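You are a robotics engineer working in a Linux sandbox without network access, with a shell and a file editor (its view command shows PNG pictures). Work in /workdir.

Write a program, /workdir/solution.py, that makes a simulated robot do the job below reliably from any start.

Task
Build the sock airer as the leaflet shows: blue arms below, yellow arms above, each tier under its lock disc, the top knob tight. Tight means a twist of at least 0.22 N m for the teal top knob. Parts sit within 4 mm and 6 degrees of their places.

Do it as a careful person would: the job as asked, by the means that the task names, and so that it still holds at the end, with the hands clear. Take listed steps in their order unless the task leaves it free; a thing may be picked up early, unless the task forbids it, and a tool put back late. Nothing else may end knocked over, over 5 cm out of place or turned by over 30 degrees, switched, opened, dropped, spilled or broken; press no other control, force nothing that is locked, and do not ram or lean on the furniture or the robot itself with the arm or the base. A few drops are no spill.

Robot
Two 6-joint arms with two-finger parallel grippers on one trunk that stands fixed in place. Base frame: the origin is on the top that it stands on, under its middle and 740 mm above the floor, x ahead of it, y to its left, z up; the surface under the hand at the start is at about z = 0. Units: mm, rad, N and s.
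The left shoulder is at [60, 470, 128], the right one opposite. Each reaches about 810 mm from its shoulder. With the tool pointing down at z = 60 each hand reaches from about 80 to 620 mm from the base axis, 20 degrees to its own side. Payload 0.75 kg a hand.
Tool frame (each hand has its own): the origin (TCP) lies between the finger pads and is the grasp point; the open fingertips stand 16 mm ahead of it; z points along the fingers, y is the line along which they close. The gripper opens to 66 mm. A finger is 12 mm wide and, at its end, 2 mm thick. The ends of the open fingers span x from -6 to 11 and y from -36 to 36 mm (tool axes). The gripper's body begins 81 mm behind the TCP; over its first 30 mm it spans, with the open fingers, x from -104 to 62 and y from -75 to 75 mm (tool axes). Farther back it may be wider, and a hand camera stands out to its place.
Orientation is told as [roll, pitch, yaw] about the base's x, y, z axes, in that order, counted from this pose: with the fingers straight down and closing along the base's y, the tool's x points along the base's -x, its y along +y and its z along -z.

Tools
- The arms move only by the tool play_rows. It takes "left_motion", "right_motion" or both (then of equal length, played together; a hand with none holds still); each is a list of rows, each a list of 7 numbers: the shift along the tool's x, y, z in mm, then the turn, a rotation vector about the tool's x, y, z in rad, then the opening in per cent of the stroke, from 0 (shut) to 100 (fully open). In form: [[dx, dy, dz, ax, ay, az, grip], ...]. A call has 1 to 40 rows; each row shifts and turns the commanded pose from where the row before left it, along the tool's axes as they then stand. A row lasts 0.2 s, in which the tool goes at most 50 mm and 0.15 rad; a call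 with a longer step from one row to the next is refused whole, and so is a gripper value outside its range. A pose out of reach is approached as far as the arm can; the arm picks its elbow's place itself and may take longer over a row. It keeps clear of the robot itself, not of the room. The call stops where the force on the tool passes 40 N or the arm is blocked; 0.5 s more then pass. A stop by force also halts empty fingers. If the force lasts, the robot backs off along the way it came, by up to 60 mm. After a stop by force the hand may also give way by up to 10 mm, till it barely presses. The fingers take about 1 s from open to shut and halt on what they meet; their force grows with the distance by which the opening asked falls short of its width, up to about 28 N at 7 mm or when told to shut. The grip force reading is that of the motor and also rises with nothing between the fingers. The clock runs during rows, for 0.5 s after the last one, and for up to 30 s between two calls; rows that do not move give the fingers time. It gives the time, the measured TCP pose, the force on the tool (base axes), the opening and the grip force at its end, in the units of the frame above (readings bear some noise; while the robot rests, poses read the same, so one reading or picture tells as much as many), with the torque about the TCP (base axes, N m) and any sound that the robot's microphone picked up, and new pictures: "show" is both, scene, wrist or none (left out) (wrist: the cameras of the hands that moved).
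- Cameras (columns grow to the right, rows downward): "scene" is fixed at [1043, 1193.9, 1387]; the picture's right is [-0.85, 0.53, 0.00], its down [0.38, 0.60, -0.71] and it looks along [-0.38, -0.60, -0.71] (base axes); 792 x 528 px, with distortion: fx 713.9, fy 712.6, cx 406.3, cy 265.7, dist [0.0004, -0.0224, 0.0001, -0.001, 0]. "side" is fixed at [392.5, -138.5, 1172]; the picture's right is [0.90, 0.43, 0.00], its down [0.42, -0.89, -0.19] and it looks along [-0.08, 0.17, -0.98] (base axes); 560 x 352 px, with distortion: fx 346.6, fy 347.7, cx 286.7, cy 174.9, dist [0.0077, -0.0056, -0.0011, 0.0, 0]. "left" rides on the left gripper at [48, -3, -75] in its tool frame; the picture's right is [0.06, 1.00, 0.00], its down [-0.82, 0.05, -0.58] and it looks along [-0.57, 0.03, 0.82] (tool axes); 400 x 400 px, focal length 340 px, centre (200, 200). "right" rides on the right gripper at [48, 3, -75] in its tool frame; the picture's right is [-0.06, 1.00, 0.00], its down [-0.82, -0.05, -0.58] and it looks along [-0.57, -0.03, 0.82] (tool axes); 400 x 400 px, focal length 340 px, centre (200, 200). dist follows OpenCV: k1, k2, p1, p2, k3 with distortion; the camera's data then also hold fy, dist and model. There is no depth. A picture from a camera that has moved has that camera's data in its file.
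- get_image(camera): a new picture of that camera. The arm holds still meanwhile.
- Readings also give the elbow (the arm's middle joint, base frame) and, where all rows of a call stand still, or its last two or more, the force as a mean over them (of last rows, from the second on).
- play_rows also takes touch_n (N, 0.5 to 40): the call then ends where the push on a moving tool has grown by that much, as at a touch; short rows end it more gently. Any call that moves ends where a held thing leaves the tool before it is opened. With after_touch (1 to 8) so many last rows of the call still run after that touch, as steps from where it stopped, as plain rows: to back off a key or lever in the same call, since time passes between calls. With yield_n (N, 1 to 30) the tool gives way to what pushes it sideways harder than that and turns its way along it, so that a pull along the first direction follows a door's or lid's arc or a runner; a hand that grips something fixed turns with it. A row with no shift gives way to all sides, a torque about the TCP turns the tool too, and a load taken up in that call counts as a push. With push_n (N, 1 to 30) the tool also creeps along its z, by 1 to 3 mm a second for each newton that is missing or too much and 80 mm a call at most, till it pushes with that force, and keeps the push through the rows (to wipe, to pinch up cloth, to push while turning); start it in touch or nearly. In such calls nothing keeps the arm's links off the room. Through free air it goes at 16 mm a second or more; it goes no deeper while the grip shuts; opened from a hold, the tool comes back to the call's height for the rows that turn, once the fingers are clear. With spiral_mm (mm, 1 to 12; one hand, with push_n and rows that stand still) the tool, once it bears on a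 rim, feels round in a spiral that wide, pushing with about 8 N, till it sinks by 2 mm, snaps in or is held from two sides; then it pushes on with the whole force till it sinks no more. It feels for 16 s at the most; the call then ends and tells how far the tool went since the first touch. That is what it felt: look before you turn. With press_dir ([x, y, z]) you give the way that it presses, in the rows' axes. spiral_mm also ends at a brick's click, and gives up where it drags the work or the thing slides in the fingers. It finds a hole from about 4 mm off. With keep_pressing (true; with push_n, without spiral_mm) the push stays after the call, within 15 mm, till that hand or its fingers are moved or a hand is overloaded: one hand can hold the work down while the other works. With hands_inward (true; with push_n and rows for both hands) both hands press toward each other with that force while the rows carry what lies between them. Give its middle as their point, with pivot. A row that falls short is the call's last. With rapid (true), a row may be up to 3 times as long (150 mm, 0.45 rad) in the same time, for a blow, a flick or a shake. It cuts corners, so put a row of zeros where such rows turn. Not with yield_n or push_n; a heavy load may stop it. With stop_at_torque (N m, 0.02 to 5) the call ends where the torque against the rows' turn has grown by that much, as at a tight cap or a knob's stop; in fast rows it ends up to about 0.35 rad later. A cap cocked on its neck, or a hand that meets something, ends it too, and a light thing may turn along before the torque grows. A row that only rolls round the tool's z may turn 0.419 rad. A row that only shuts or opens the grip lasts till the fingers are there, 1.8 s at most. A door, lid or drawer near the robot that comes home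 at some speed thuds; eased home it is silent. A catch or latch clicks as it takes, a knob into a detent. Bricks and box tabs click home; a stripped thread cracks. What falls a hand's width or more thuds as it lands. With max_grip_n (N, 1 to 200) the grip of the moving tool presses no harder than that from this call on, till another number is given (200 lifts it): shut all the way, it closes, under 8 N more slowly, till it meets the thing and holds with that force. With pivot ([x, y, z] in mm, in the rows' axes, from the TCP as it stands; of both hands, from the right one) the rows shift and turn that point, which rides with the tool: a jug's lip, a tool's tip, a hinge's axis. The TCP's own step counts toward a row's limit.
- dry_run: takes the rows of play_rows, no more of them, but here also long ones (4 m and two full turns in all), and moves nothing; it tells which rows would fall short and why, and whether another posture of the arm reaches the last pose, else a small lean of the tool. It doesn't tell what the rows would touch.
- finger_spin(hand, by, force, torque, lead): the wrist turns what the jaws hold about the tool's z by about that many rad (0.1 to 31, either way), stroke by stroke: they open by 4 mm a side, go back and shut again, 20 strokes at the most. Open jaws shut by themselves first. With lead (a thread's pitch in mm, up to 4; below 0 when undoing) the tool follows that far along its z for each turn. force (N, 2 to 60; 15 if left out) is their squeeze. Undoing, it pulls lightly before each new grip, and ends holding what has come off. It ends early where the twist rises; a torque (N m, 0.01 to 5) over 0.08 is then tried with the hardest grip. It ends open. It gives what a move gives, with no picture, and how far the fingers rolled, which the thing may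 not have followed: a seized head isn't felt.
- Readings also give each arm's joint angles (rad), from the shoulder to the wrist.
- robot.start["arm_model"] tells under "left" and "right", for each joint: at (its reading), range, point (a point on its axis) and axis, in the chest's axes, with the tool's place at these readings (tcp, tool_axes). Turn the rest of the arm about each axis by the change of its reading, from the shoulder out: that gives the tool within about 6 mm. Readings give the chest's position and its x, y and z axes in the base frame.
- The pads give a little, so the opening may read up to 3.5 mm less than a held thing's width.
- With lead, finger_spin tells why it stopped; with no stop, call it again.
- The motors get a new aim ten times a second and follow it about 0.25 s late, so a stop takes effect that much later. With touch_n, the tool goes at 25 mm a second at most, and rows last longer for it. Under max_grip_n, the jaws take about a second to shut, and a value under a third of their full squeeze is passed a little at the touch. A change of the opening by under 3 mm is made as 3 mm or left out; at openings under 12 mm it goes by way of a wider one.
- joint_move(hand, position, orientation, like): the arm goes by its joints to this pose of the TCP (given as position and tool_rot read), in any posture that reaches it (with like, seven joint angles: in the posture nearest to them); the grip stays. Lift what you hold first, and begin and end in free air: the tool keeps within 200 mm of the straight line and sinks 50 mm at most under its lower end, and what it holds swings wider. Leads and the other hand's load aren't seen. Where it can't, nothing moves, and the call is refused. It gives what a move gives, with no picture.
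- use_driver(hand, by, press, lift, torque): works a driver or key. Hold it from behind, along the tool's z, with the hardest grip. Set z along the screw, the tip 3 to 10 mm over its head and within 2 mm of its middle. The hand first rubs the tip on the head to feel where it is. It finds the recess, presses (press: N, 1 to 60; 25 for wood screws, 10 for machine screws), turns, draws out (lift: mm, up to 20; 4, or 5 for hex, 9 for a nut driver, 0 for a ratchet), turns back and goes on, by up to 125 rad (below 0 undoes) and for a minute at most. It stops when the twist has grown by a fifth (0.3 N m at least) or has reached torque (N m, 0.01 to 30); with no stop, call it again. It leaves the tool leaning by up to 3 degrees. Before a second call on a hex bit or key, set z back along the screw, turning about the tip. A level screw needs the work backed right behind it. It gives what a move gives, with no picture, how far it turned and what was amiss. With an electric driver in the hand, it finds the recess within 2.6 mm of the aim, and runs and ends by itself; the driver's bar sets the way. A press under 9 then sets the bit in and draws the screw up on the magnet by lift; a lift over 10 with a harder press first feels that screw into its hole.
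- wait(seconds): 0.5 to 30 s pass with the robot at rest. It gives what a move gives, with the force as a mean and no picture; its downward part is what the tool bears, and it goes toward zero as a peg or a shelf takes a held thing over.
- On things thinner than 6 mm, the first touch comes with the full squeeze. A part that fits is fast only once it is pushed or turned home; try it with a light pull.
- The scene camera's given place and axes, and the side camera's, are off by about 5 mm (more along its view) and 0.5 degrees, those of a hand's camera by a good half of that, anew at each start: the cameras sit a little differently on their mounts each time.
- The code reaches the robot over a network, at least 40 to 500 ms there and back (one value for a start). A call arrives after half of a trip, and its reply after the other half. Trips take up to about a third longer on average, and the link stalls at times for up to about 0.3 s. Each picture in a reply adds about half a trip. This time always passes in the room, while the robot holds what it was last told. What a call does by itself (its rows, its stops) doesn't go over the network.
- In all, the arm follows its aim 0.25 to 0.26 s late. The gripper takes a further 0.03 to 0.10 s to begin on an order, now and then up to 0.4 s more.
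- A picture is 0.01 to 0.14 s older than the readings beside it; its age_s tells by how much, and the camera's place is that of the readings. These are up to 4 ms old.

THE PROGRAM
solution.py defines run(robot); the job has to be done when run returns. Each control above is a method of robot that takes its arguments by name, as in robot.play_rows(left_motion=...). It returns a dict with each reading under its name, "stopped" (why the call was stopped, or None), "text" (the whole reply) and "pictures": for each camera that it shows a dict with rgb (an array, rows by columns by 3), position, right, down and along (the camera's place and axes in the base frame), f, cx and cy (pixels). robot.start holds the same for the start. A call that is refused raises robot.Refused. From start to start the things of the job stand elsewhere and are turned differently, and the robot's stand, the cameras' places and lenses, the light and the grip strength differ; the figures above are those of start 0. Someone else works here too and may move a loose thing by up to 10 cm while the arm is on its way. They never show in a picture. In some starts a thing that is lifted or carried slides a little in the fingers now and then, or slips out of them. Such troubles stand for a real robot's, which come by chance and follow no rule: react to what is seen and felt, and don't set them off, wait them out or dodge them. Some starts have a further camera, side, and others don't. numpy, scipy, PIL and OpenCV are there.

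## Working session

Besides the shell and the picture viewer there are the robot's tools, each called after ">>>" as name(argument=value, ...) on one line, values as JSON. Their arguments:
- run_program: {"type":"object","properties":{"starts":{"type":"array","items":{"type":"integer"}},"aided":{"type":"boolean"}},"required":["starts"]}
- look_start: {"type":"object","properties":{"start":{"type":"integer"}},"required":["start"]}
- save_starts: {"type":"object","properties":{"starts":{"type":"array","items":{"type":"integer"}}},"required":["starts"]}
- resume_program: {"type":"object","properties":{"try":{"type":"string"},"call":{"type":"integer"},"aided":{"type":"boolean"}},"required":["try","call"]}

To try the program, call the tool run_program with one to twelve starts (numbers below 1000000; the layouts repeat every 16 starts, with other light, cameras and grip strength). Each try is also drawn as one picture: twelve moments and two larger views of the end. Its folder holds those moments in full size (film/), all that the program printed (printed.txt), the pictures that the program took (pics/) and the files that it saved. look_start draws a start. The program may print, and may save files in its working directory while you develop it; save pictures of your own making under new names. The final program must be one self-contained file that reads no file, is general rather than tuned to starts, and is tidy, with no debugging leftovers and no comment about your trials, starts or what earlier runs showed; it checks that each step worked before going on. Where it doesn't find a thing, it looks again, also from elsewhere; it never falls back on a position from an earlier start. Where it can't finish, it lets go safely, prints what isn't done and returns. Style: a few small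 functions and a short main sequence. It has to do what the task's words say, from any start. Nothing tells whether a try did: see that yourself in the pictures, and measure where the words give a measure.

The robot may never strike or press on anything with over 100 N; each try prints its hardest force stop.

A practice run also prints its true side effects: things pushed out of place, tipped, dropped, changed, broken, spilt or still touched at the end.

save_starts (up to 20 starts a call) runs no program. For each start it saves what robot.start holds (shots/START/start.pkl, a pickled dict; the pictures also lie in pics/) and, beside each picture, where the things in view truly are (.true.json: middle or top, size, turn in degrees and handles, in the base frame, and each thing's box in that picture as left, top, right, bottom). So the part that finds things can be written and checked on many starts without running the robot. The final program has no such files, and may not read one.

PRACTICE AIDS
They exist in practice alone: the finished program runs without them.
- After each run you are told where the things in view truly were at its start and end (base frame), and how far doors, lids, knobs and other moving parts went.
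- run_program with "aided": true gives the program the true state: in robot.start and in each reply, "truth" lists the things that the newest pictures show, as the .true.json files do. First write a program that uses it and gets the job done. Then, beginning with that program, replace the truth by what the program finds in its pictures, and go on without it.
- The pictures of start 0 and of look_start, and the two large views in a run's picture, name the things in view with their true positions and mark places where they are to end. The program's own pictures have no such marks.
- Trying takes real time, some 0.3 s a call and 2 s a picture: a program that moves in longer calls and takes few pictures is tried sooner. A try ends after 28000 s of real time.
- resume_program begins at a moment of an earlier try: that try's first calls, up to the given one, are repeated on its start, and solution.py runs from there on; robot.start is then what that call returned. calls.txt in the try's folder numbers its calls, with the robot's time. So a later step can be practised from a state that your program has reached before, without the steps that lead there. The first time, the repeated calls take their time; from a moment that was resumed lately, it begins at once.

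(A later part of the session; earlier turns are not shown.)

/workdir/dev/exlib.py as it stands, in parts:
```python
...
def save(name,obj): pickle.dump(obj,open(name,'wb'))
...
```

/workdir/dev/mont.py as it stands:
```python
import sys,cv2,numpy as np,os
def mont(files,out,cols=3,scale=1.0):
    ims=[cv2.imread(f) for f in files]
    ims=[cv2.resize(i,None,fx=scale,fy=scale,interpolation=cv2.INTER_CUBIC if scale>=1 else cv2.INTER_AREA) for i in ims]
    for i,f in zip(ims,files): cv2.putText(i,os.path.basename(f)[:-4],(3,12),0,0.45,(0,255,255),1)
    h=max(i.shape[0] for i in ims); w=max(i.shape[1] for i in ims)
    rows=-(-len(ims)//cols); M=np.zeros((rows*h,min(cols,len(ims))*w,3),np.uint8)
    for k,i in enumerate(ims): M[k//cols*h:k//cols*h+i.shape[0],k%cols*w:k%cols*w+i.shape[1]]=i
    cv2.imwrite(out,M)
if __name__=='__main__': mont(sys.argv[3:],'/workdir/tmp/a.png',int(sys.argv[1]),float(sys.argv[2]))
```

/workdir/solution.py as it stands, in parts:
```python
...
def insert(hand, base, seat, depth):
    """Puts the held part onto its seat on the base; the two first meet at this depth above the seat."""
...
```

>>> run_program(starts=[96,97,98,99,100,101,102,103,104,105,106,107])

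```text
start 96: the program ran to its end; ended at 1693 s after 833 calls; force stops 0; side effects: none; picture: runs/044_start96/film.png
truly, at the start (base frame, mm): airer foot middle [220.0, 150.0, 31.0], turned 90.0 degrees; teal drip dish middle [47.0, -190.0, 15.0], turned -97.0 degrees; long airer pole middle [8.0, 246.0, 111.0], turned 113.0 degrees; white hub middle [310.0, -6.0, 12.0], turned 55.0 degrees; long blue arm middle [416.0, -188.0, 33.0], turned 84.0 degrees; long blue arm middle [373.0, -183.0, 33.0], turned 84.0 degrees; long blue arm middle [329.0, -179.0, 33.0], turned 84.0 degrees; long blue arm middle [285.0, -174.0, 33.0], turned 84.0 degrees; long blue arm middle [242.0, -169.0, 33.0], turned 84.0 degrees; long blue arm middle [198.0, -164.0, 33.0], turned 84.0 degrees; grey lock disc middle [147.0, 331.0, 5.0], turned -111.0 degrees; short airer pole middle [-20.0, 311.0, 88.0], turned 113.0 degrees; white hub middle [455.0, 133.0, 12.0], turned -144.0 degrees; short yellow arm middle [431.0, 411.0, 33.0], turned 88.0 degrees; short yellow arm middle [388.0, 413.0, 33.0], turned 88.0 degrees; short yellow arm middle [344.0, 415.0, 33.0], turned 88.0 degrees
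truly, at the end (base frame, mm): airer foot middle [174.0, 53.0, 31.0], turned 92.0 degrees; teal drip dish middle [175.0, 53.0, 37.0], turned 129.0 degrees; long airer pole middle [174.0, 53.0, 129.0], turned 150.0 degrees; white hub middle [174.0, 53.0, 161.0], turned 90.0 degrees; long blue arm middle [174.0, -32.0, 156.0], turned -90.0 degrees; long blue arm middle [101.0, 11.0, 156.0], turned -150.0 degrees; long blue arm middle [248.0, 10.0, 156.0], turned -30.0 degrees; long blue arm middle [101.0, 95.0, 156.0], turned 150.0 degrees; long blue arm middle [248.0, 95.0, 156.0], turned 30.0 degrees; long blue arm middle [175.0, 138.0, 156.0], turned 90.0 degrees; grey lock disc middle [175.0, 53.0, 190.0], turned 82.0 degrees; short airer pole middle [174.0, 53.0, 267.0], turned -151.0 degrees; white hub middle [174.0, 53.0, 292.0], turned -92.0 degrees; short yellow arm middle [177.0, 115.0, 289.0], turned 88.0 degrees; short yellow arm middle [122.0, 86.0, 289.0], turned 148.0 degrees; short yellow arm middle [229.0, 82.0, 289.0], turned 28.0 degrees
The airer is built and its knob is tight.

start 97: the program ran to its end; ended at 2230 s after 934 calls; force stops 0; side effects: none; picture: runs/044_start97/film.png
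truly, at the start (base frame, mm): airer foot middle [179.0, 46.0, 31.0], turned 78.0 degrees; teal drip dish middle [19.0, -203.0, 15.0], turned 94.0 degrees; long airer pole middle [6.0, 212.0, 111.0], turned 58.0 degrees; white hub middle [396.0, 1.0, 12.0], turned 166.0 degrees; long blue arm middle [416.0, -313.0, 33.0], turned 82.0 degrees; long blue arm middle [373.0, -307.0, 33.0], turned 82.0 degrees; long blue arm middle [329.0, -301.0, 33.0], turned 82.0 degrees; long blue arm middle [285.0, -295.0, 33.0], turned 82.0 degrees; long blue arm middle [242.0, -289.0, 33.0], turned 82.0 degrees; long blue arm middle [198.0, -283.0, 33.0], turned 82.0 degrees; grey lock disc middle [157.0, 233.0, 5.0], turned 23.0 degrees; short airer pole middle [43.0, 272.0, 88.0], turned 58.0 degrees; white hub middle [385.0, 109.0, 12.0], turned 62.0 degrees; short yellow arm middle [446.0, 337.0, 33.0], turned 92.0 degrees; short yellow arm middle [402.0, 335.0, 33.0], turned 92.0 degrees; short yellow arm middle [358.0, 334.0, 33.0], turned 92.0 degrees
truly, at the end (base frame, mm): airer foot middle [176.0, 24.0, 31.0], turned 89.0 degrees; teal drip dish middle [176.0, 25.0, 37.0], turned -140.0 degrees; long airer pole middle [176.0, 24.0, 129.0], turned 89.0 degrees; white hub middle [176.0, 24.0, 161.0], turned 148.0 degrees; long blue arm middle [174.0, -61.0, 156.0], turned -92.0 degrees; long blue arm middle [102.0, -17.0, 156.0], turned -152.0 degrees; long blue arm middle [248.0, -21.0, 156.0], turned -32.0 degrees; long blue arm middle [104.0, 68.0, 156.0], turned 148.0 degrees; long blue arm middle [251.0, 64.0, 156.0], turned 28.0 degrees; long blue arm middle [178.0, 108.0, 156.0], turned 88.0 degrees; grey lock disc middle [176.0, 24.0, 190.0], turned -129.0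 degrees; short airer pole middle [176.0, 24.0, 267.0], turned -32.0 degrees; white hub middle [176.0, 24.0, 292.0], turned -153.0 degrees; short yellow arm middle [179.0, 86.0, 289.0], turned 87.0 degrees; short yellow arm middle [231.0, 53.0, 289.0], turned 27.0 degrees; short yellow arm middle [121.0, -4.0, 289.0], turned -153.0 degrees
Trouble: no free way for the left hand
Trouble: the dish is not where it was
Trouble: the blue arm has slipped out
Trouble: the lock disc has slipped out
The airer is built and its knob is tight.

start 98: the program ran to its end; ended at 1784 s after 853 calls; force stops 0; side effects: none; picture: runs/044_start98/film.png
truly, at the start (base frame, mm): airer foot middle [176.0, 24.0, 31.0], turned 177.0 degrees; teal drip dish middle [81.0, -254.0, 15.0], turned 86.0 degrees; long airer pole middle [79.0, 231.0, 111.0], turned 106.0 degrees; white hub middle [452.0, -123.0, 12.0], turned -20.0 degrees; long blue arm middle [467.0, -346.0, 33.0], turned 82.0 degrees; long blue arm middle [424.0, -340.0, 33.0], turned 82.0 degrees; long blue arm middle [380.0, -335.0, 33.0], turned 82.0 degrees; long blue arm middle [337.0, -329.0, 33.0], turned 82.0 degrees; long blue arm middle [293.0, -323.0, 33.0], turned 82.0 degrees; long blue arm middle [249.0, -317.0, 33.0], turned 82.0 degrees; grey lock disc middle [264.0, -171.0, 5.0], turned 141.0 degrees; short airer pole middle [59.0, 298.0, 88.0], turned 106.0 degrees; white hub middle [490.0, 13.0, 12.0], turned 8.0 degrees; short yellow arm middle [437.0, 361.0, 33.0], turned 117.0 degrees; short yellow arm middle [398.0, 341.0, 33.0], turned 117.0 degrees; short yellow arm middle [358.0, 321.0, 33.0], turned 117.0 degrees
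truly, at the end (base frame, mm): airer foot middle [176.0, 24.0, 31.0], turned 176.0 degrees; teal drip dish middle [176.0, 24.0, 37.0], turned -55.0 degrees; long airer pole middle [176.0, 24.0, 129.0], turned 118.0 degrees; white hub middle [176.0, 24.0, 161.0], turned -63.0 degrees; long blue arm middle [130.0, -47.0, 156.0], turned -123.0 degrees; long blue arm middle [214.0, -52.0, 156.0], turned -63.0 degrees; long blue arm middle [92.0, 29.0, 156.0], turned 177.0 degrees; long blue arm middle [261.0, 19.0, 156.0], turned -3.0 degrees; long blue arm middle [138.0, 99.0, 156.0], turned 117.0 degrees; long blue arm middle [223.0, 95.0, 156.0], turned 57.0 degrees; grey lock disc middle [177.0, 24.0, 190.0], turned 140.0 degrees; short airer pole middle [176.0, 24.0, 267.0], turned -123.0 degrees; white hub middle [176.0, 24.0, 292.0], turned -5.0 degrees; short yellow arm middle [212.0, 75.0, 289.0], turned 55.0 degrees; short yellow arm middle [203.0, -32.0, 289.0], turned -65.0 degrees; short yellow arm middle [238.0, 20.0, 289.0], turned -4.0 degrees
Trouble: the lock disc is not where it was
The airer is built and its knob is tight.

start 99: the program ran to its end; ended at 2403 s after 1014 calls; force stops 0; side effects: none; picture: runs/044_start99/film.png
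truly, at the start (base frame, mm): airer foot middle [222.0, 1.0, 31.0], turned 180.0 degrees; teal drip dish middle [-1.0, -184.0, 15.0], turned 82.0 degrees; long airer pole middle [-16.0, 110.0, 111.0], turned 75.0 degrees; white hub middle [375.0, -45.0, 12.0], turned 153.0 degrees; long blue arm middle [380.0, -209.0, 33.0], turned 112.0 degrees; long blue arm middle [339.0, -225.0, 33.0], turned 112.0 degrees; long blue arm middle [299.0, -242.0, 33.0], turned 112.0 degrees; long blue arm middle [258.0, -258.0, 33.0], turned 112.0 degrees; long blue arm middle [217.0, -274.0, 33.0], turned 112.0 degrees; long blue arm middle [176.0, -291.0, 33.0], turned 112.0 degrees; grey lock disc middle [365.0, 53.0, 5.0], turned 77.0 degrees; short airer pole middle [2.0, 178.0, 88.0], turned 75.0 degrees; white hub middle [378.0, 150.0, 12.0], turned 62.0 degrees; short yellow arm middle [318.0, 358.0, 33.0], turned 107.0 degrees; short yellow arm middle [276.0, 345.0, 33.0], turned 107.0 degrees; short yellow arm middle [233.0, 333.0, 33.0], turned 107.0 degrees
truly, at the end (base frame, mm): airer foot middle [181.0, 24.0, 31.0], turned 159.0 degrees; teal drip dish middle [181.0, 24.0, 37.0], turned -14.0 degrees; long airer pole middle [181.0, 24.0, 129.0], turned 99.0 degrees; white hub middle [181.0, 24.0, 161.0], turned 157.0 degrees; long blue arm middle [114.0, -27.0, 156.0], turned -143.0 degrees; long blue arm middle [103.0, 57.0, 156.0], turned 157.0 degrees; long blue arm middle [171.0, 108.0, 156.0], turned 97.0 degrees; long blue arm middle [249.0, 75.0, 156.0], turned 37.0 degrees; long blue arm middle [259.0, -10.0, 156.0], turned -23.0 degrees; long blue arm middle [192.0, -60.0, 156.0], turned -83.0 degrees; grey lock disc middle [182.0, 24.0, 321.0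], turned -102.0 degrees; short airer pole middle [181.0, 24.0, 267.0], turned 98.0 degrees; white hub middle [181.0, 24.0, 292.0], turned -26.0 degrees; short yellow arm middle [185.0, -38.0, 290.0], turned -86.0 degrees; short yellow arm middle [233.0, 58.0, 290.0], turned 34.0 degrees; short yellow arm middle [130.0, -11.0, 290.0], turned -146.0 degrees
Trouble: the blue arm has slipped out
Trouble: the blue arm has slipped out
Trouble: the knob has slipped out
Trouble: the knob has slipped out
Trouble: the knob has slipped out
Trouble: the knob has slipped out
Trouble: the knob has slipped out
Trouble: the knob has slipped out
The airer is built and its knob is tight.

start 100: the program ran to its end; ended at 1925 s after 898 calls; force stops 0; side effects: none; picture: runs/044_start100/film.png
truly, at the start (base frame, mm): airer foot middle [252.0, -30.0, 31.0], turned -97.0 degrees; teal drip dish middle [-34.0, -266.0, 15.0], turned 16.0 degrees; long airer pole middle [-25.0, 230.0, 111.0], turned 56.0 degrees; white hub middle [427.0, -36.0, 12.0], turned 179.0 degrees; long blue arm middle [438.0, -234.0, 33.0], turned 108.0 degrees; long blue arm middle [396.0, -248.0, 33.0], turned 108.0 degrees; long blue arm middle [354.0, -261.0, 33.0], turned 108.0 degrees; long blue arm middle [312.0, -275.0, 33.0], turned 108.0 degrees; long blue arm middle [271.0, -288.0, 33.0], turned 108.0 degrees; long blue arm middle [229.0, -302.0, 33.0], turned 108.0 degrees; grey lock disc middle [248.0, 134.0, 5.0], turned 118.0 degrees; short airer pole middle [15.0, 288.0, 88.0], turned 56.0 degrees; white hub middle [419.0, 151.0, 12.0], turned 116.0 degrees; short yellow arm middle [373.0, 397.0, 33.0], turned 108.0 degrees; short yellow arm middle [331.0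, 383.0, 33.0], turned 108.0 degrees; short yellow arm middle [289.0, 369.0, 33.0], turned 108.0 degrees
truly, at the end (base frame, mm): airer foot middle [184.0, 13.0, 31.0], turned -89.0 degrees; teal drip dish middle [184.0, 13.0, 37.0], turned -178.0 degrees; long airer pole middle [184.0, 13.0, 129.0], turned 91.0 degrees; white hub middle [184.0, 13.0, 161.0], turned -150.0 degrees; long blue arm middle [185.0, -72.0, 155.0], turned -90.0 degrees; long blue arm middle [111.0, -30.0, 155.0], turned -150.0 degrees; long blue arm middle [258.0, -29.0, 156.0], turned -30.0 degrees; long blue arm middle [257.0, 56.0, 156.0], turned 30.0 degrees; long blue arm middle [183.0, 98.0, 156.0], turned 90.0 degrees; long blue arm middle [110.0, 55.0, 156.0], turned 150.0 degrees; grey lock disc middle [184.0, 14.0, 190.0], turned 117.0 degrees; short airer pole middle [184.0, 14.0, 267.0], turned -30.0 degrees; white hub middle [184.0, 14.0, 292.0], turned -154.0 degrees; short yellow arm middle [240.0, 41.0, 289.0], turned 26.0 degrees; short yellow arm middle [180.0, -48.0, 290.0], turned -94.0 degrees; short yellow arm middle [133.0, 48.0, 289.0], turned 146.0 degrees
Trouble: the blue arm has slipped out
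The airer is built and its knob is tight.

start 101: the program ran to its end; ended at 1942 s after 889 calls; force stops 0; side effects: none; picture: runs/044_start101/film.png
truly, at the start (base frame, mm): airer foot middle [233.0, 62.0, 31.0], turned 92.0 degrees; teal drip dish middle [38.0, -234.0, 15.0], turned 69.0 degrees; long airer pole middle [75.0, 166.0, 111.0], turned 118.0 degrees; white hub middle [410.0, -62.0, 12.0], turned -19.0 degrees; long blue arm middle [450.0, -263.0, 33.0], turned 88.0 degrees; long blue arm middle [406.0, -261.0, 33.0], turned 88.0 degrees; long blue arm middle [362.0, -259.0, 33.0], turned 88.0 degrees; long blue arm middle [318.0, -258.0, 33.0], turned 88.0 degrees; long blue arm middle [274.0, -256.0, 33.0], turned 88.0 degrees; long blue arm middle [230.0, -254.0, 33.0], turned 88.0 degrees; grey lock disc middle [388.0, 123.0, 5.0], turned 36.0 degrees; short airer pole middle [42.0, 228.0, 88.0], turned 118.0 degrees; white hub middle [221.0, -91.0, 12.0], turned 108.0 degrees; short yellow arm middle [439.0, 336.0, 33.0], turned 81.0 degrees; short yellow arm middle [396.0, 343.0, 33.0], turned 81.0 degrees; short yellow arm middle [352.0, 349.0, 33.0], turned 81.0 degrees
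truly, at the end (base frame, mm): airer foot middle [179.0, 17.0, 31.0], turned 89.0 degrees; teal drip dish middle [179.0, 17.0, 37.0], turned -173.0 degrees; long airer pole middle [179.0, 17.0, 129.0], turned 29.0 degrees; white hub middle [179.0, 17.0, 292.0], turned 26.0 degrees; long blue arm middle [176.0, -68.0, 156.0], turned -92.0 degrees; long blue arm middle [104.0, -22.0, 156.0], turned -152.0 degrees; long blue arm middle [251.0, -28.0, 156.0], turned -32.0 degrees; long blue arm middle [107.0, 62.0, 156.0], turned 148.0 degrees; long blue arm middle [254.0, 56.0, 156.0], turned 28.0 degrees; long blue arm middle [182.0, 102.0, 156.0], turned 88.0 degrees; grey lock disc middle [179.0, 17.0, 321.0], turned 31.0 degrees; short airer pole middle [179.0, 17.0, 267.0], turned 28.0 degrees; white hub middle [179.0, 17.0, 161.0], turned -32.0 degrees; short yellow arm middle [184.0, 79.0, 289.0], turned 86.0 degrees; short yellow arm middle [128.0, 52.0, 289.0], turned 146.0 degrees; short yellow arm middle [235.0, 44.0, 289.0], turned 26.0 degrees
Trouble: the blue arm has slipped out
Trouble: the blue arm has slipped out
The airer is built and its knob is tight.

start 102: the program ran to its end; ended at 1975 s after 908 calls; force stops 0; side effects: none; picture: runs/044_start102/film.png
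truly, at the start (base frame, mm): airer foot middle [247.0, 58.0, 31.0], turned -81.0 degrees; teal drip dish middle [-19.0, -225.0, 15.0], turned 113.0 degrees; long airer pole middle [14.0, 248.0, 111.0], turned 114.0 degrees; white hub middle [339.0, -107.0, 12.0], turned 152.0 degrees; long blue arm middle [374.0, -287.0, 33.0], turned 80.0 degrees; long blue arm middle [331.0, -280.0, 33.0], turned 80.0 degrees; long blue arm middle [287.0, -272.0, 33.0], turned 80.0 degrees; long blue arm middle [244.0, -265.0, 33.0], turned 80.0 degrees; long blue arm middle [201.0, -257.0, 33.0], turned 80.0 degrees; long blue arm middle [157.0, -250.0, 33.0], turned 80.0 degrees; grey lock disc middle [414.0, 10.0, 5.0], turned -53.0 degrees; short airer pole middle [-14.0, 312.0, 88.0], turned 114.0 degrees; white hub middle [160.0, 247.0, 12.0], turned -88.0 degrees; short yellow arm middle [403.0, 366.0, 33.0], turned 96.0 degrees; short yellow arm middle [359.0, 362.0, 33.0], turned 96.0 degrees; short yellow arm middle [315.0, 357.0, 33.0], turned 96.0 degrees
truly, at the end (base frame, mm): airer foot middle [182.0, 23.0, 31.0], turned -92.0 degrees; teal drip dish middle [181.0, 23.0, 37.0], turned -145.0 degrees; long airer pole middle [181.0, 23.0, 129.0], turned 149.0 degrees; white hub middle [181.0, 23.0, 161.0], turned 88.0 degrees; long blue arm middle [179.0, -62.0, 156.0], turned -92.0 degrees; long blue arm middle [107.0, -17.0, 156.0], turned -152.0 degrees; long blue arm middle [253.0, -22.0, 156.0], turned -32.0 degrees; long blue arm middle [109.0, 67.0, 156.0], turned 148.0 degrees; long blue arm middle [256.0, 62.0, 156.0], turned 28.0 degrees; long blue arm middle [185.0, 107.0, 156.0], turned 88.0 degrees; grey lock disc middle [182.0, 23.0, 190.0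], turned -67.0 degrees; short airer pole middle [182.0, 23.0, 267.0], turned -152.0 degrees; white hub middle [181.0, 23.0, 292.0], turned 87.0 degrees; short yellow arm middle [129.0, 56.0, 289.0], turned 147.0 degrees; short yellow arm middle [236.0, 51.0, 289.0], turned 27.0 degrees; short yellow arm middle [178.0, -39.0, 289.0], turned -93.0 degrees
Trouble: the lock disc is not where it was
The airer is built and its knob is tight.

start 103: the program ran to its end; ended at 1866 s after 829 calls; force stops 0; side effects: none; picture: runs/044_start103/film.png
truly, at the start (base frame, mm): airer foot middle [220.0, 50.0, 31.0], turned 90.0 degrees; teal drip dish middle [49.0, -245.0, 15.0], turned 94.0 degrees; long airer pole middle [107.0, 235.0, 111.0], turned 100.0 degrees; white hub middle [436.0, -52.0, 12.0], turned -97.0 degrees; long blue arm middle [439.0, -248.0, 33.0], turned 88.0 degrees; long blue arm middle [395.0, -247.0, 33.0], turned 88.0 degrees; long blue arm middle [351.0, -245.0, 33.0], turned 88.0 degrees; long blue arm middle [307.0, -244.0, 33.0], turned 88.0 degrees; long blue arm middle [263.0, -242.0, 33.0], turned 88.0 degrees; long blue arm middle [219.0, -241.0, 33.0], turned 88.0 degrees; grey lock disc middle [388.0, 81.0, 5.0], turned -57.0 degrees; short airer pole middle [95.0, 304.0, 88.0], turned 100.0 degrees; white hub middle [354.0, -100.0, 12.0], turned 174.0 degrees; short yellow arm middle [410.0, 329.0, 33.0], turned 66.0 degrees; short yellow arm middle [370.0, 346.0, 33.0], turned 66.0 degrees; short yellow arm middle [329.0, 364.0, 33.0], turned 66.0 degrees
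truly, at the end (base frame, mm): airer foot middle [173.0, 18.0, 31.0], turned 88.0 degrees; teal drip dish middle [173.0, 18.0, 37.0], turned -44.0 degrees; long airer pole middle [173.0, 19.0, 129.0], turned 149.0 degrees; white hub middle [173.0, 18.0, 292.0], turned -153.0 degrees; long blue arm middle [170.0, -66.0, 156.0], turned -92.0 degrees; long blue arm middle [98.0, -22.0, 156.0], turned -152.0 degrees; long blue arm middle [244.0, -26.0, 156.0], turned -32.0 degrees; long blue arm middle [100.0, 63.0, 156.0], turned 148.0 degrees; long blue arm middle [247.0, 58.0, 156.0], turned 28.0 degrees; long blue arm middle [175.0, 103.0, 156.0], turned 88.0 degrees; grey lock disc middle [172.0, 18.0, 191.0], turned 100.0 degrees; short airer pole middle [173.0, 18.0, 267.0], turned -32.0 degrees; white hub middle [173.0, 19.0, 161.0], turned 88.0 degrees; short yellow arm middle [176.0, 80.0, 289.0], turned 87.0 degrees; short yellow arm middle [118.0, -10.0, 290.0], turned -153.0 degrees; short yellow arm middle [170.0, -44.0, 290.0], turned -93.0 degrees
The airer is built and its knob is tight.

start 104: the program ran to its end; ended at 1670 s after 825 calls; force stops 0; side effects: none; picture: runs/044_start104/film.png
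truly, at the start (base frame, mm): airer foot middle [197.0, 31.0, 31.0], turned 87.0 degrees; teal drip dish middle [26.0, -220.0, 15.0], turned 94.0 degrees; long airer pole middle [13.0, 143.0, 111.0], turned 89.0 degrees; white hub middle [411.0, -113.0, 12.0], turned -56.0 degrees; long blue arm middle [406.0, -269.0, 33.0], turned 88.0 degrees; long blue arm middle [362.0, -267.0, 33.0], turned 88.0 degrees; long blue arm middle [318.0, -266.0, 33.0], turned 88.0 degrees; long blue arm middle [274.0, -264.0, 33.0], turned 88.0 degrees; long blue arm middle [230.0, -262.0, 33.0], turned 88.0 degrees; long blue arm middle [186.0, -261.0, 33.0], turned 88.0 degrees; grey lock disc middle [408.0, -7.0, 5.0], turned -43.0 degrees; short airer pole middle [14.0, 213.0, 88.0], turned 89.0 degrees; white hub middle [400.0, 112.0, 12.0], turned 144.0 degrees; short yellow arm middle [405.0, 320.0, 33.0], turned 87.0 degrees; short yellow arm middle [361.0, 322.0, 33.0], turned 87.0 degrees; short yellow arm middle [317.0, 324.0, 33.0], turned 87.0 degrees
truly, at the end (base frame, mm): airer foot middle [166.0, 17.0, 31.0], turned 89.0 degrees; teal drip dish middle [167.0, 18.0, 37.0], turned -59.0 degrees; long airer pole middle [166.0, 17.0, 129.0], turned 150.0 degrees; white hub middle [166.0, 17.0, 292.0], turned -152.0 degrees; long blue arm middle [166.0, -68.0, 156.0], turned -90.0 degrees; long blue arm middle [92.0, -24.0, 156.0], turned -150.0 degrees; long blue arm middle [239.0, -26.0, 156.0], turned -30.0 degrees; long blue arm middle [93.0, 60.0, 156.0], turned 150.0 degrees; long blue arm middle [240.0, 59.0, 156.0], turned 30.0 degrees; long blue arm middle [167.0, 102.0, 156.0], turned 90.0 degrees; grey lock disc middle [166.0, 16.0, 321.0], turned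 122.0 degrees; short airer pole middle [166.0, 17.0, 267.0], turned 29.0 degrees; white hub middle [166.0, 17.0, 161.0], turned -150.0 degrees; short yellow arm middle [168.0, 79.0, 289.0], turned 88.0 degrees; short yellow arm middle [221.0, 46.0, 289.0], turned 28.0 degrees; short yellow arm middle [111.0, -12.0, 289.0], turned -152.0 degrees
The airer is built and its knob is tight.

start 105: the program ran to its end; ended at 1830 s after 889 calls; force stops 0; side effects: none; picture: runs/044_start105/film.png
truly, at the start (base frame, mm): airer foot middle [185.0, 2.0, 31.0], turned 96.0 degrees; teal drip dish middle [19.0, -232.0, 15.0], turned -5.0 degrees; long airer pole middle [-82.0, 112.0, 111.0], turned 79.0 degrees; white hub middle [276.0, -175.0, 12.0], turned 141.0 degrees; long blue arm middle [395.0, -323.0, 33.0], turned 93.0 degrees; long blue arm middle [351.0, -325.0, 33.0], turned 93.0 degrees; long blue arm middle [307.0, -327.0, 33.0], turned 93.0 degrees; long blue arm middle [263.0, -329.0, 33.0], turned 93.0 degrees; long blue arm middle [219.0, -331.0, 33.0], turned 93.0 degrees; long blue arm middle [175.0, -333.0, 33.0], turned 93.0 degrees; grey lock disc middle [340.0, 35.0, 5.0], turned 0.0 degrees; short airer pole middle [-69.0, 181.0, 88.0], turned 79.0 degrees; white hub middle [360.0, -55.0, 12.0], turned 1.0 degrees; short yellow arm middle [347.0, 299.0, 33.0], turned 92.0 degrees; short yellow arm middle [303.0, 297.0, 33.0], turned 92.0 degrees; short yellow arm middle [259.0, 296.0, 33.0], turned 92.0 degrees
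truly, at the end (base frame, mm): airer foot middle [185.0, 2.0, 31.0], turned 96.0 degrees; teal drip dish middle [185.0, 2.0, 37.0], turned -163.0 degrees; long airer pole middle [185.0, 2.0, 129.0], turned 31.0 degrees; white hub middle [185.0, 2.0, 292.0], turned 146.0 degrees; long blue arm middle [111.0, -39.0, 156.0], turned -151.0 degrees; long blue arm middle [257.0, -42.0, 156.0], turned -31.0 degrees; long blue arm middle [113.0, 46.0, 156.0], turned 149.0 degrees; long blue arm middle [259.0, 43.0, 156.0], turned 29.0 degrees; long blue arm middle [187.0, 87.0, 156.0], turned 89.0 degrees; long blue arm middle [183.0, -83.0, 156.0], turned -91.0 degrees; grey lock disc middle [185.0, 2.0, 191.0], turned -13.0 degrees; short airer pole middle [185.0, 2.0, 267.0], turned 148.0 degrees; white hub middle [185.0, 2.0, 161.0], turned 29.0 degrees; short yellow arm middle [129.0, -25.0, 289.0], turned -154.0 degrees; short yellow arm middle [241.0, 29.0, 290.0], turned 26.0 degrees; short yellow arm middle [236.0, -33.0, 290.0], turned -34.0 degrees
The airer is built and its knob is tight.

start 106: the program ran to its end; ended at 2368 s after 963 calls; force stops 0; side effects: none; picture: runs/044_start106/film.png
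truly, at the start (base frame, mm): airer foot middle [186.0, 79.0, 31.0], turned 95.0 degrees; teal drip dish middle [50.0, -187.0, 15.0], turned 96.0 degrees; long airer pole middle [0.0, 231.0, 111.0], turned 116.0 degrees; white hub middle [392.0, -124.0, 12.0], turned 70.0 degrees; long blue arm middle [432.0, -288.0, 33.0], turned 82.0 degrees; long blue arm middle [388.0, -282.0, 33.0], turned 82.0 degrees; long blue arm middle [344.0, -276.0, 33.0], turned 82.0 degrees; long blue arm middle [301.0, -270.0, 33.0], turned 82.0 degrees; long blue arm middle [257.0, -264.0, 33.0], turned 82.0 degrees; long blue arm middle [213.0, -258.0, 33.0], turned 82.0 degrees; grey lock disc middle [258.0, -130.0, 5.0], turned 176.0 degrees; short airer pole middle [-30.0, 294.0, 88.0], turned 116.0 degrees; white hub middle [432.0, 159.0, 12.0], turned 107.0 degrees; short yellow arm middle [374.0, 374.0, 33.0], turned 106.0 degrees; short yellow arm middle [332.0, 361.0, 33.0], turned 106.0 degrees; short yellow arm middle [290.0, 349.0, 33.0], turned 106.0 degrees
truly, at the end (base frame, mm): airer foot middle [151.0, 15.0, 31.0], turned 88.0 degrees; teal drip dish middle [152.0, 15.0, 37.0], turned -25.0 degrees; long airer pole middle [151.0, 15.0, 129.0], turned 145.0 degrees; white hub middle [151.0, 15.0, 161.0], turned 86.0 degrees; long blue arm middle [145.0, -69.0, 156.0], turned -94.0 degrees; long blue arm middle [75.0, -22.0, 156.0], turned -154.0 degrees; long blue arm middle [221.0, -32.0, 156.0], turned -34.0 degrees; long blue arm middle [81.0, 63.0, 156.0], turned 146.0 degrees; long blue arm middle [227.0, 53.0, 156.0], turned 26.0 degrees; long blue arm middle [157.0, 100.0, 156.0], turned 86.0 degrees; grey lock disc middle [151.0, 16.0, 190.0],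 turned -49.0 degrees; short airer pole middle [151.0, 15.0, 267.0], turned -154.0 degrees; white hub middle [151.0, 16.0, 292.0], turned 85.0 degrees; short yellow arm middle [207.0, 42.0, 289.0], turned 25.0 degrees; short yellow arm middle [145.0, -46.0, 289.0], turned -95.0 degrees; short yellow arm middle [156.0, 77.0, 289.0], turned 85.0 degrees
Trouble: the yellow arm has slipped out
The airer is built and its knob is tight.

start 107: the program ran to its end; ended at 1638 s after 750 calls; force stops 0; side effects: none; picture: runs/044_start107/film.png
truly, at the start (base frame, mm): airer foot middle [229.0, 24.0, 31.0], turned 93.0 degrees; teal drip dish middle [46.0, -206.0, 15.0], turned 82.0 degrees; long airer pole middle [40.0, 185.0, 111.0], turned 74.0 degrees; white hub middle [411.0, 187.0, 12.0], turned 111.0 degrees; long blue arm middle [423.0, -241.0, 33.0], turned 102.0 degrees; long blue arm middle [380.0, -250.0, 33.0], turned 102.0 degrees; long blue arm middle [337.0, -259.0, 33.0], turned 102.0 degrees; long blue arm middle [294.0, -268.0, 33.0], turned 102.0 degrees; long blue arm middle [250.0, -277.0, 33.0], turned 102.0 degrees; long blue arm middle [207.0, -286.0, 33.0], turned 102.0 degrees; grey lock disc middle [401.0, -54.0, 5.0], turned -146.0 degrees; short airer pole middle [60.0, 252.0, 88.0], turned 74.0 degrees; white hub middle [419.0, 50.0, 12.0], turned 85.0 degrees; short yellow arm middle [404.0, 310.0, 33.0], turned 92.0 degrees; short yellow arm middle [360.0, 308.0, 33.0], turned 92.0 degrees; short yellow arm middle [316.0, 307.0, 33.0], turned 92.0 degrees
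truly, at the end (base frame, mm): airer foot middle [175.0, 18.0, 31.0], turned 89.0 degrees; teal drip dish middle [175.0, 18.0, 37.0], turned 172.0 degrees; long airer pole middle [175.0, 18.0, 129.0], turned 89.0 degrees; white hub middle [175.0, 18.0, 292.0], turned -92.0 degrees; long blue arm middle [172.0, -67.0, 156.0], turned -92.0 degrees; long blue arm middle [100.0, -21.0, 156.0], turned -152.0 degrees; long blue arm middle [247.0, -27.0, 156.0], turned -32.0 degrees; long blue arm middle [103.0, 63.0, 156.0], turned 148.0 degrees; long blue arm middle [179.0, 103.0, 156.0], turned 88.0 degrees; long blue arm middle [250.0, 57.0, 156.0], turned 28.0 degrees; grey lock disc middle [175.0, 18.0, 321.0], turned 171.0 degrees; short airer pole middle [175.0, 18.0, 267.0], turned -33.0 degrees; white hub middle [175.0, 18.0, 161.0], turned -32.0 degrees; short yellow arm middle [177.0, 80.0, 289.0], turned 88.0 degrees; short yellow arm middle [230.0, 48.0, 289.0], turned 29.0 degrees; short yellow arm middle [173.0, -44.0, 289.0], turned -92.0 degrees
The airer is built and its knob is tight.
```

```bash
cd /workdir; cp solution.py tmp/solution_044.py; cat > dev/ends.py <<'EOF'
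import sys,glob,os; sys.path.insert(0,'/workdir/dev')
from mont import mont
from PIL import Image, ImageDraw
runs=sorted(glob.glob('/workdir/runs/%s_start*'%sys.argv[1]),key=lambda d:int(d.split('start')[1]))
W=Image.new('RGB',(1680,280*((len(runs)+2)//3)))
for k,d in enumerate(runs):
    f=sorted(glob.glob(d+'/pics/*.png'),key=lambda f:int(os.path.basename(f).split('_')[0]))[-1]
    a=Image.open(f).convert('RGB').resize((280,280)); ImageDraw.Draw(a).text((4,4),d.split('start')[1],fill=(255,255,0))
    b=Image.open(sorted(glob.glob(d+'/film/*'))[-1] if len(sys.argv)<3 else sorted(glob.glob(d+'/film/*'))[int(sys.argv[2])]).convert('RGB'); w,h=b.size
    b=b.crop((int(w*.36),int(h*.17),int(w*.36+h*.47),int(h*.64))).resize((280,280),Image.LANCZOS)
    W.paste(a,(k%3*560,k//3*280)); W.paste(b,(k%3*560+280,k//3*280))
W.save('/workdir/tmp/a.png')
EOF
ls runs/044_start96/film; python3 dev/ends.py 044
```

```text
00_0s.png
01_65s.png
02_129s.png
03_218s.png
04_305s.png
05_420s.png
06_580s.png
07_804s.png
08_1107s.png
09_1295s.png
10_1519s.png
11_1693s.png
```

View /workdir/tmp/a.png

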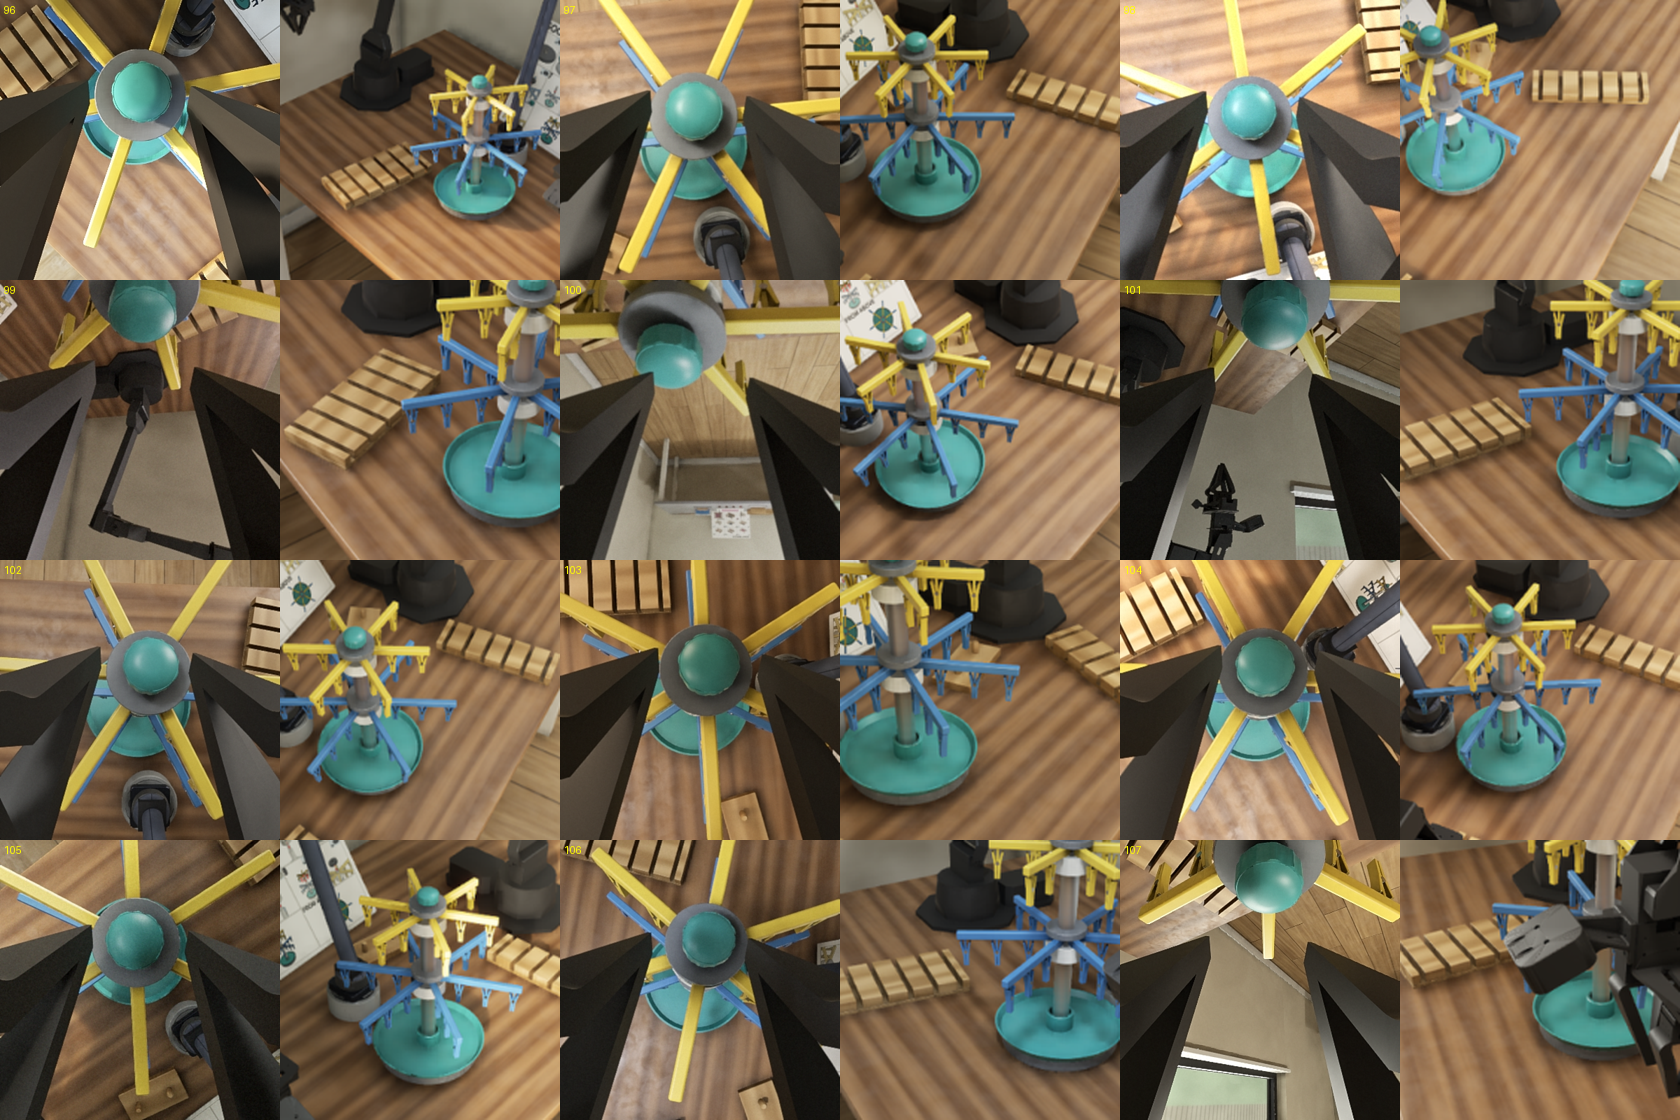

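```bash
cd /workdir; python3 - <<'EOF'
import glob
from PIL import Image
W=Image.new('RGB',(1584,1584))
for k,s in enumerate((99,101,103,106,107,98)):
    W.paste(Image.open(sorted(glob.glob('runs/044_start%d/film/*'%s))[-1]).convert('RGB').resize((792,528)),(k%2*792,k//2*528))
W.save('tmp/a.png')
EOF
tail -330 runs/044_start99/calls.txt | awk 'NR>1{printf "%.1f%s ", $2-p, ($4=="play_rows"?"":"<"$1" "substr($4,1,3)">")} {p=$2}'
```

```text
1.7 1.4 2.0 0.1<689 get> 2.4 4.2 0.1<692 get> 1.6 1.4 1.4 1.4 2.6 1.6 1.6 1.7 1.2 0.1<702 get> 1.5 3.0 0.1<705 get> 4.3 2.4 0.1<708 get> 1.7 1.9 1.7 0.1<712 get> 1.5 1.6 1.4 2.0 0.1<717 get> 2.7 2.4 0.1<720 get> 2.6 1.4 1.4 1.4 2.6 2.6 1.6 1.6 1.6 1.2 0.1<731 get> 1.5 3.0 0.1<734 get> 4.3 2.6 0.1<737 get> 1.5 0.2<739 get> 1.3 1.6 1.7 2.0 0.1<744 get> 9.6 1.1 1.2 0.1<748 get> 2.4 1.4 1.4 1.4 2.6 2.6 1.6 1.6 1.8 0.1<758 get> 2.3 3.0 0.1<761 get> 3.5 8.7 0.1<764 get> 1.5 0.1<766 get> 1.3 1.7 1.2 2.0 0.1<771 get> 7.6 3.5 1.8 0.1<775 get> 2.6 1.2 1.4 1.4 1.6 1.4 3.4 1.2 3.0 2.0 0.1<786 get> 15.1 5.4 0.1<789 get> 7.3 8.6 1.2 0.1<793 get> 11.2 0.8<795 joi> 4.5 0.1<797 get> 1.6 1.8 0.1<800 get> 1.6 1.8 1.6 1.2 4.0 1.2 3.0 2.7 0.0<809 get> 14.7 0.1<811 get> 8.1 8.7 1.0 0.1<815 get> 4.3 0.1<817 get> 11.5 0.8<819 joi> 6.0 0.1<821 get> 8.7 4.4 0.1<824 get> 1.6 0.1<826 get> 1.6 1.6 1.4 4.5 1.2 3.0 2.6 2.6 0.1<835 get> 12.7 8.6 0.8 0.1<839 get> 9.7 0.1<841 get> 9.0 0.1<843 get> 11.9 0.8<845 joi> 5.8 0.1<847 get> 9.1 4.4 0.1<850 get> 1.6 0.1<852 get> 1.7 1.6 1.2 3.6 1.2 3.0 3.2 2.4 0.1<861 get> 13.5 5.8 0.1<864 get> 8.9 6.6 0.1<867 get> 4.5 0.1<869 get> 8.6 0.9<871 joi> 5.8 0.1<873 get> 8.6 8.1 0.1<876 get> 1.6 0.1<878 get> 1.6 1.6 2.2 1.4 3.6 1.2 3.1 3.8 0.1<887 get> 13.9 0.1<889 get> 10.1 0.2<891 get> 4.2 0.1<893 get> 8.9 0.8<895 joi> 5.8 0.1<897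 get> 8.7 4.2 0.1<900 get> 1.6 0.1<902 get> 1.6 1.6 2.2 1.2 4.2 1.2 3.0 8.7 0.8 0.1<912 get> 14.2 0.1<914 get> 9.2 0.1<916 get> 4.0 0.1<918 get> 8.3 0.8<920 joi> 5.9 0.1<922 get> 8.5 4.3 0.0<925 get> 1.6 0.1<927 get> 1.4 1.7 1.2 4.2 6.4 1.2 6.6 1.2 6.4 1.2 6.4 1.2 6.5 1.2 6.4 1.2 6.7 1.3 6.4 1.2 6.4 1.6 6.4 1.3 6.4 1.2 6.4 1.2 7.3 1.6 6.5 1.2 6.5 1.2 6.5 1.2 6.4 1.6 6.5 1.2 6.4 1.2 6.7 1.2 6.5 1.2 6.6 1.2 6.6 1.6 6.5 1.2 6.5 1.2 6.4 1.2 6.6 1.2 6.5 1.2 6.4 1.2 6.4 1.4 7.9 0.8 0.8 0.8 0.8 1.0 0.9 0.7 0.9 0.8 0.8 0.8 0.8 0.8 0.9 0.8 1.6 1.0 1.4 3.1 0.1<1012 get> 5.8 0.8<1014 joi> 
```

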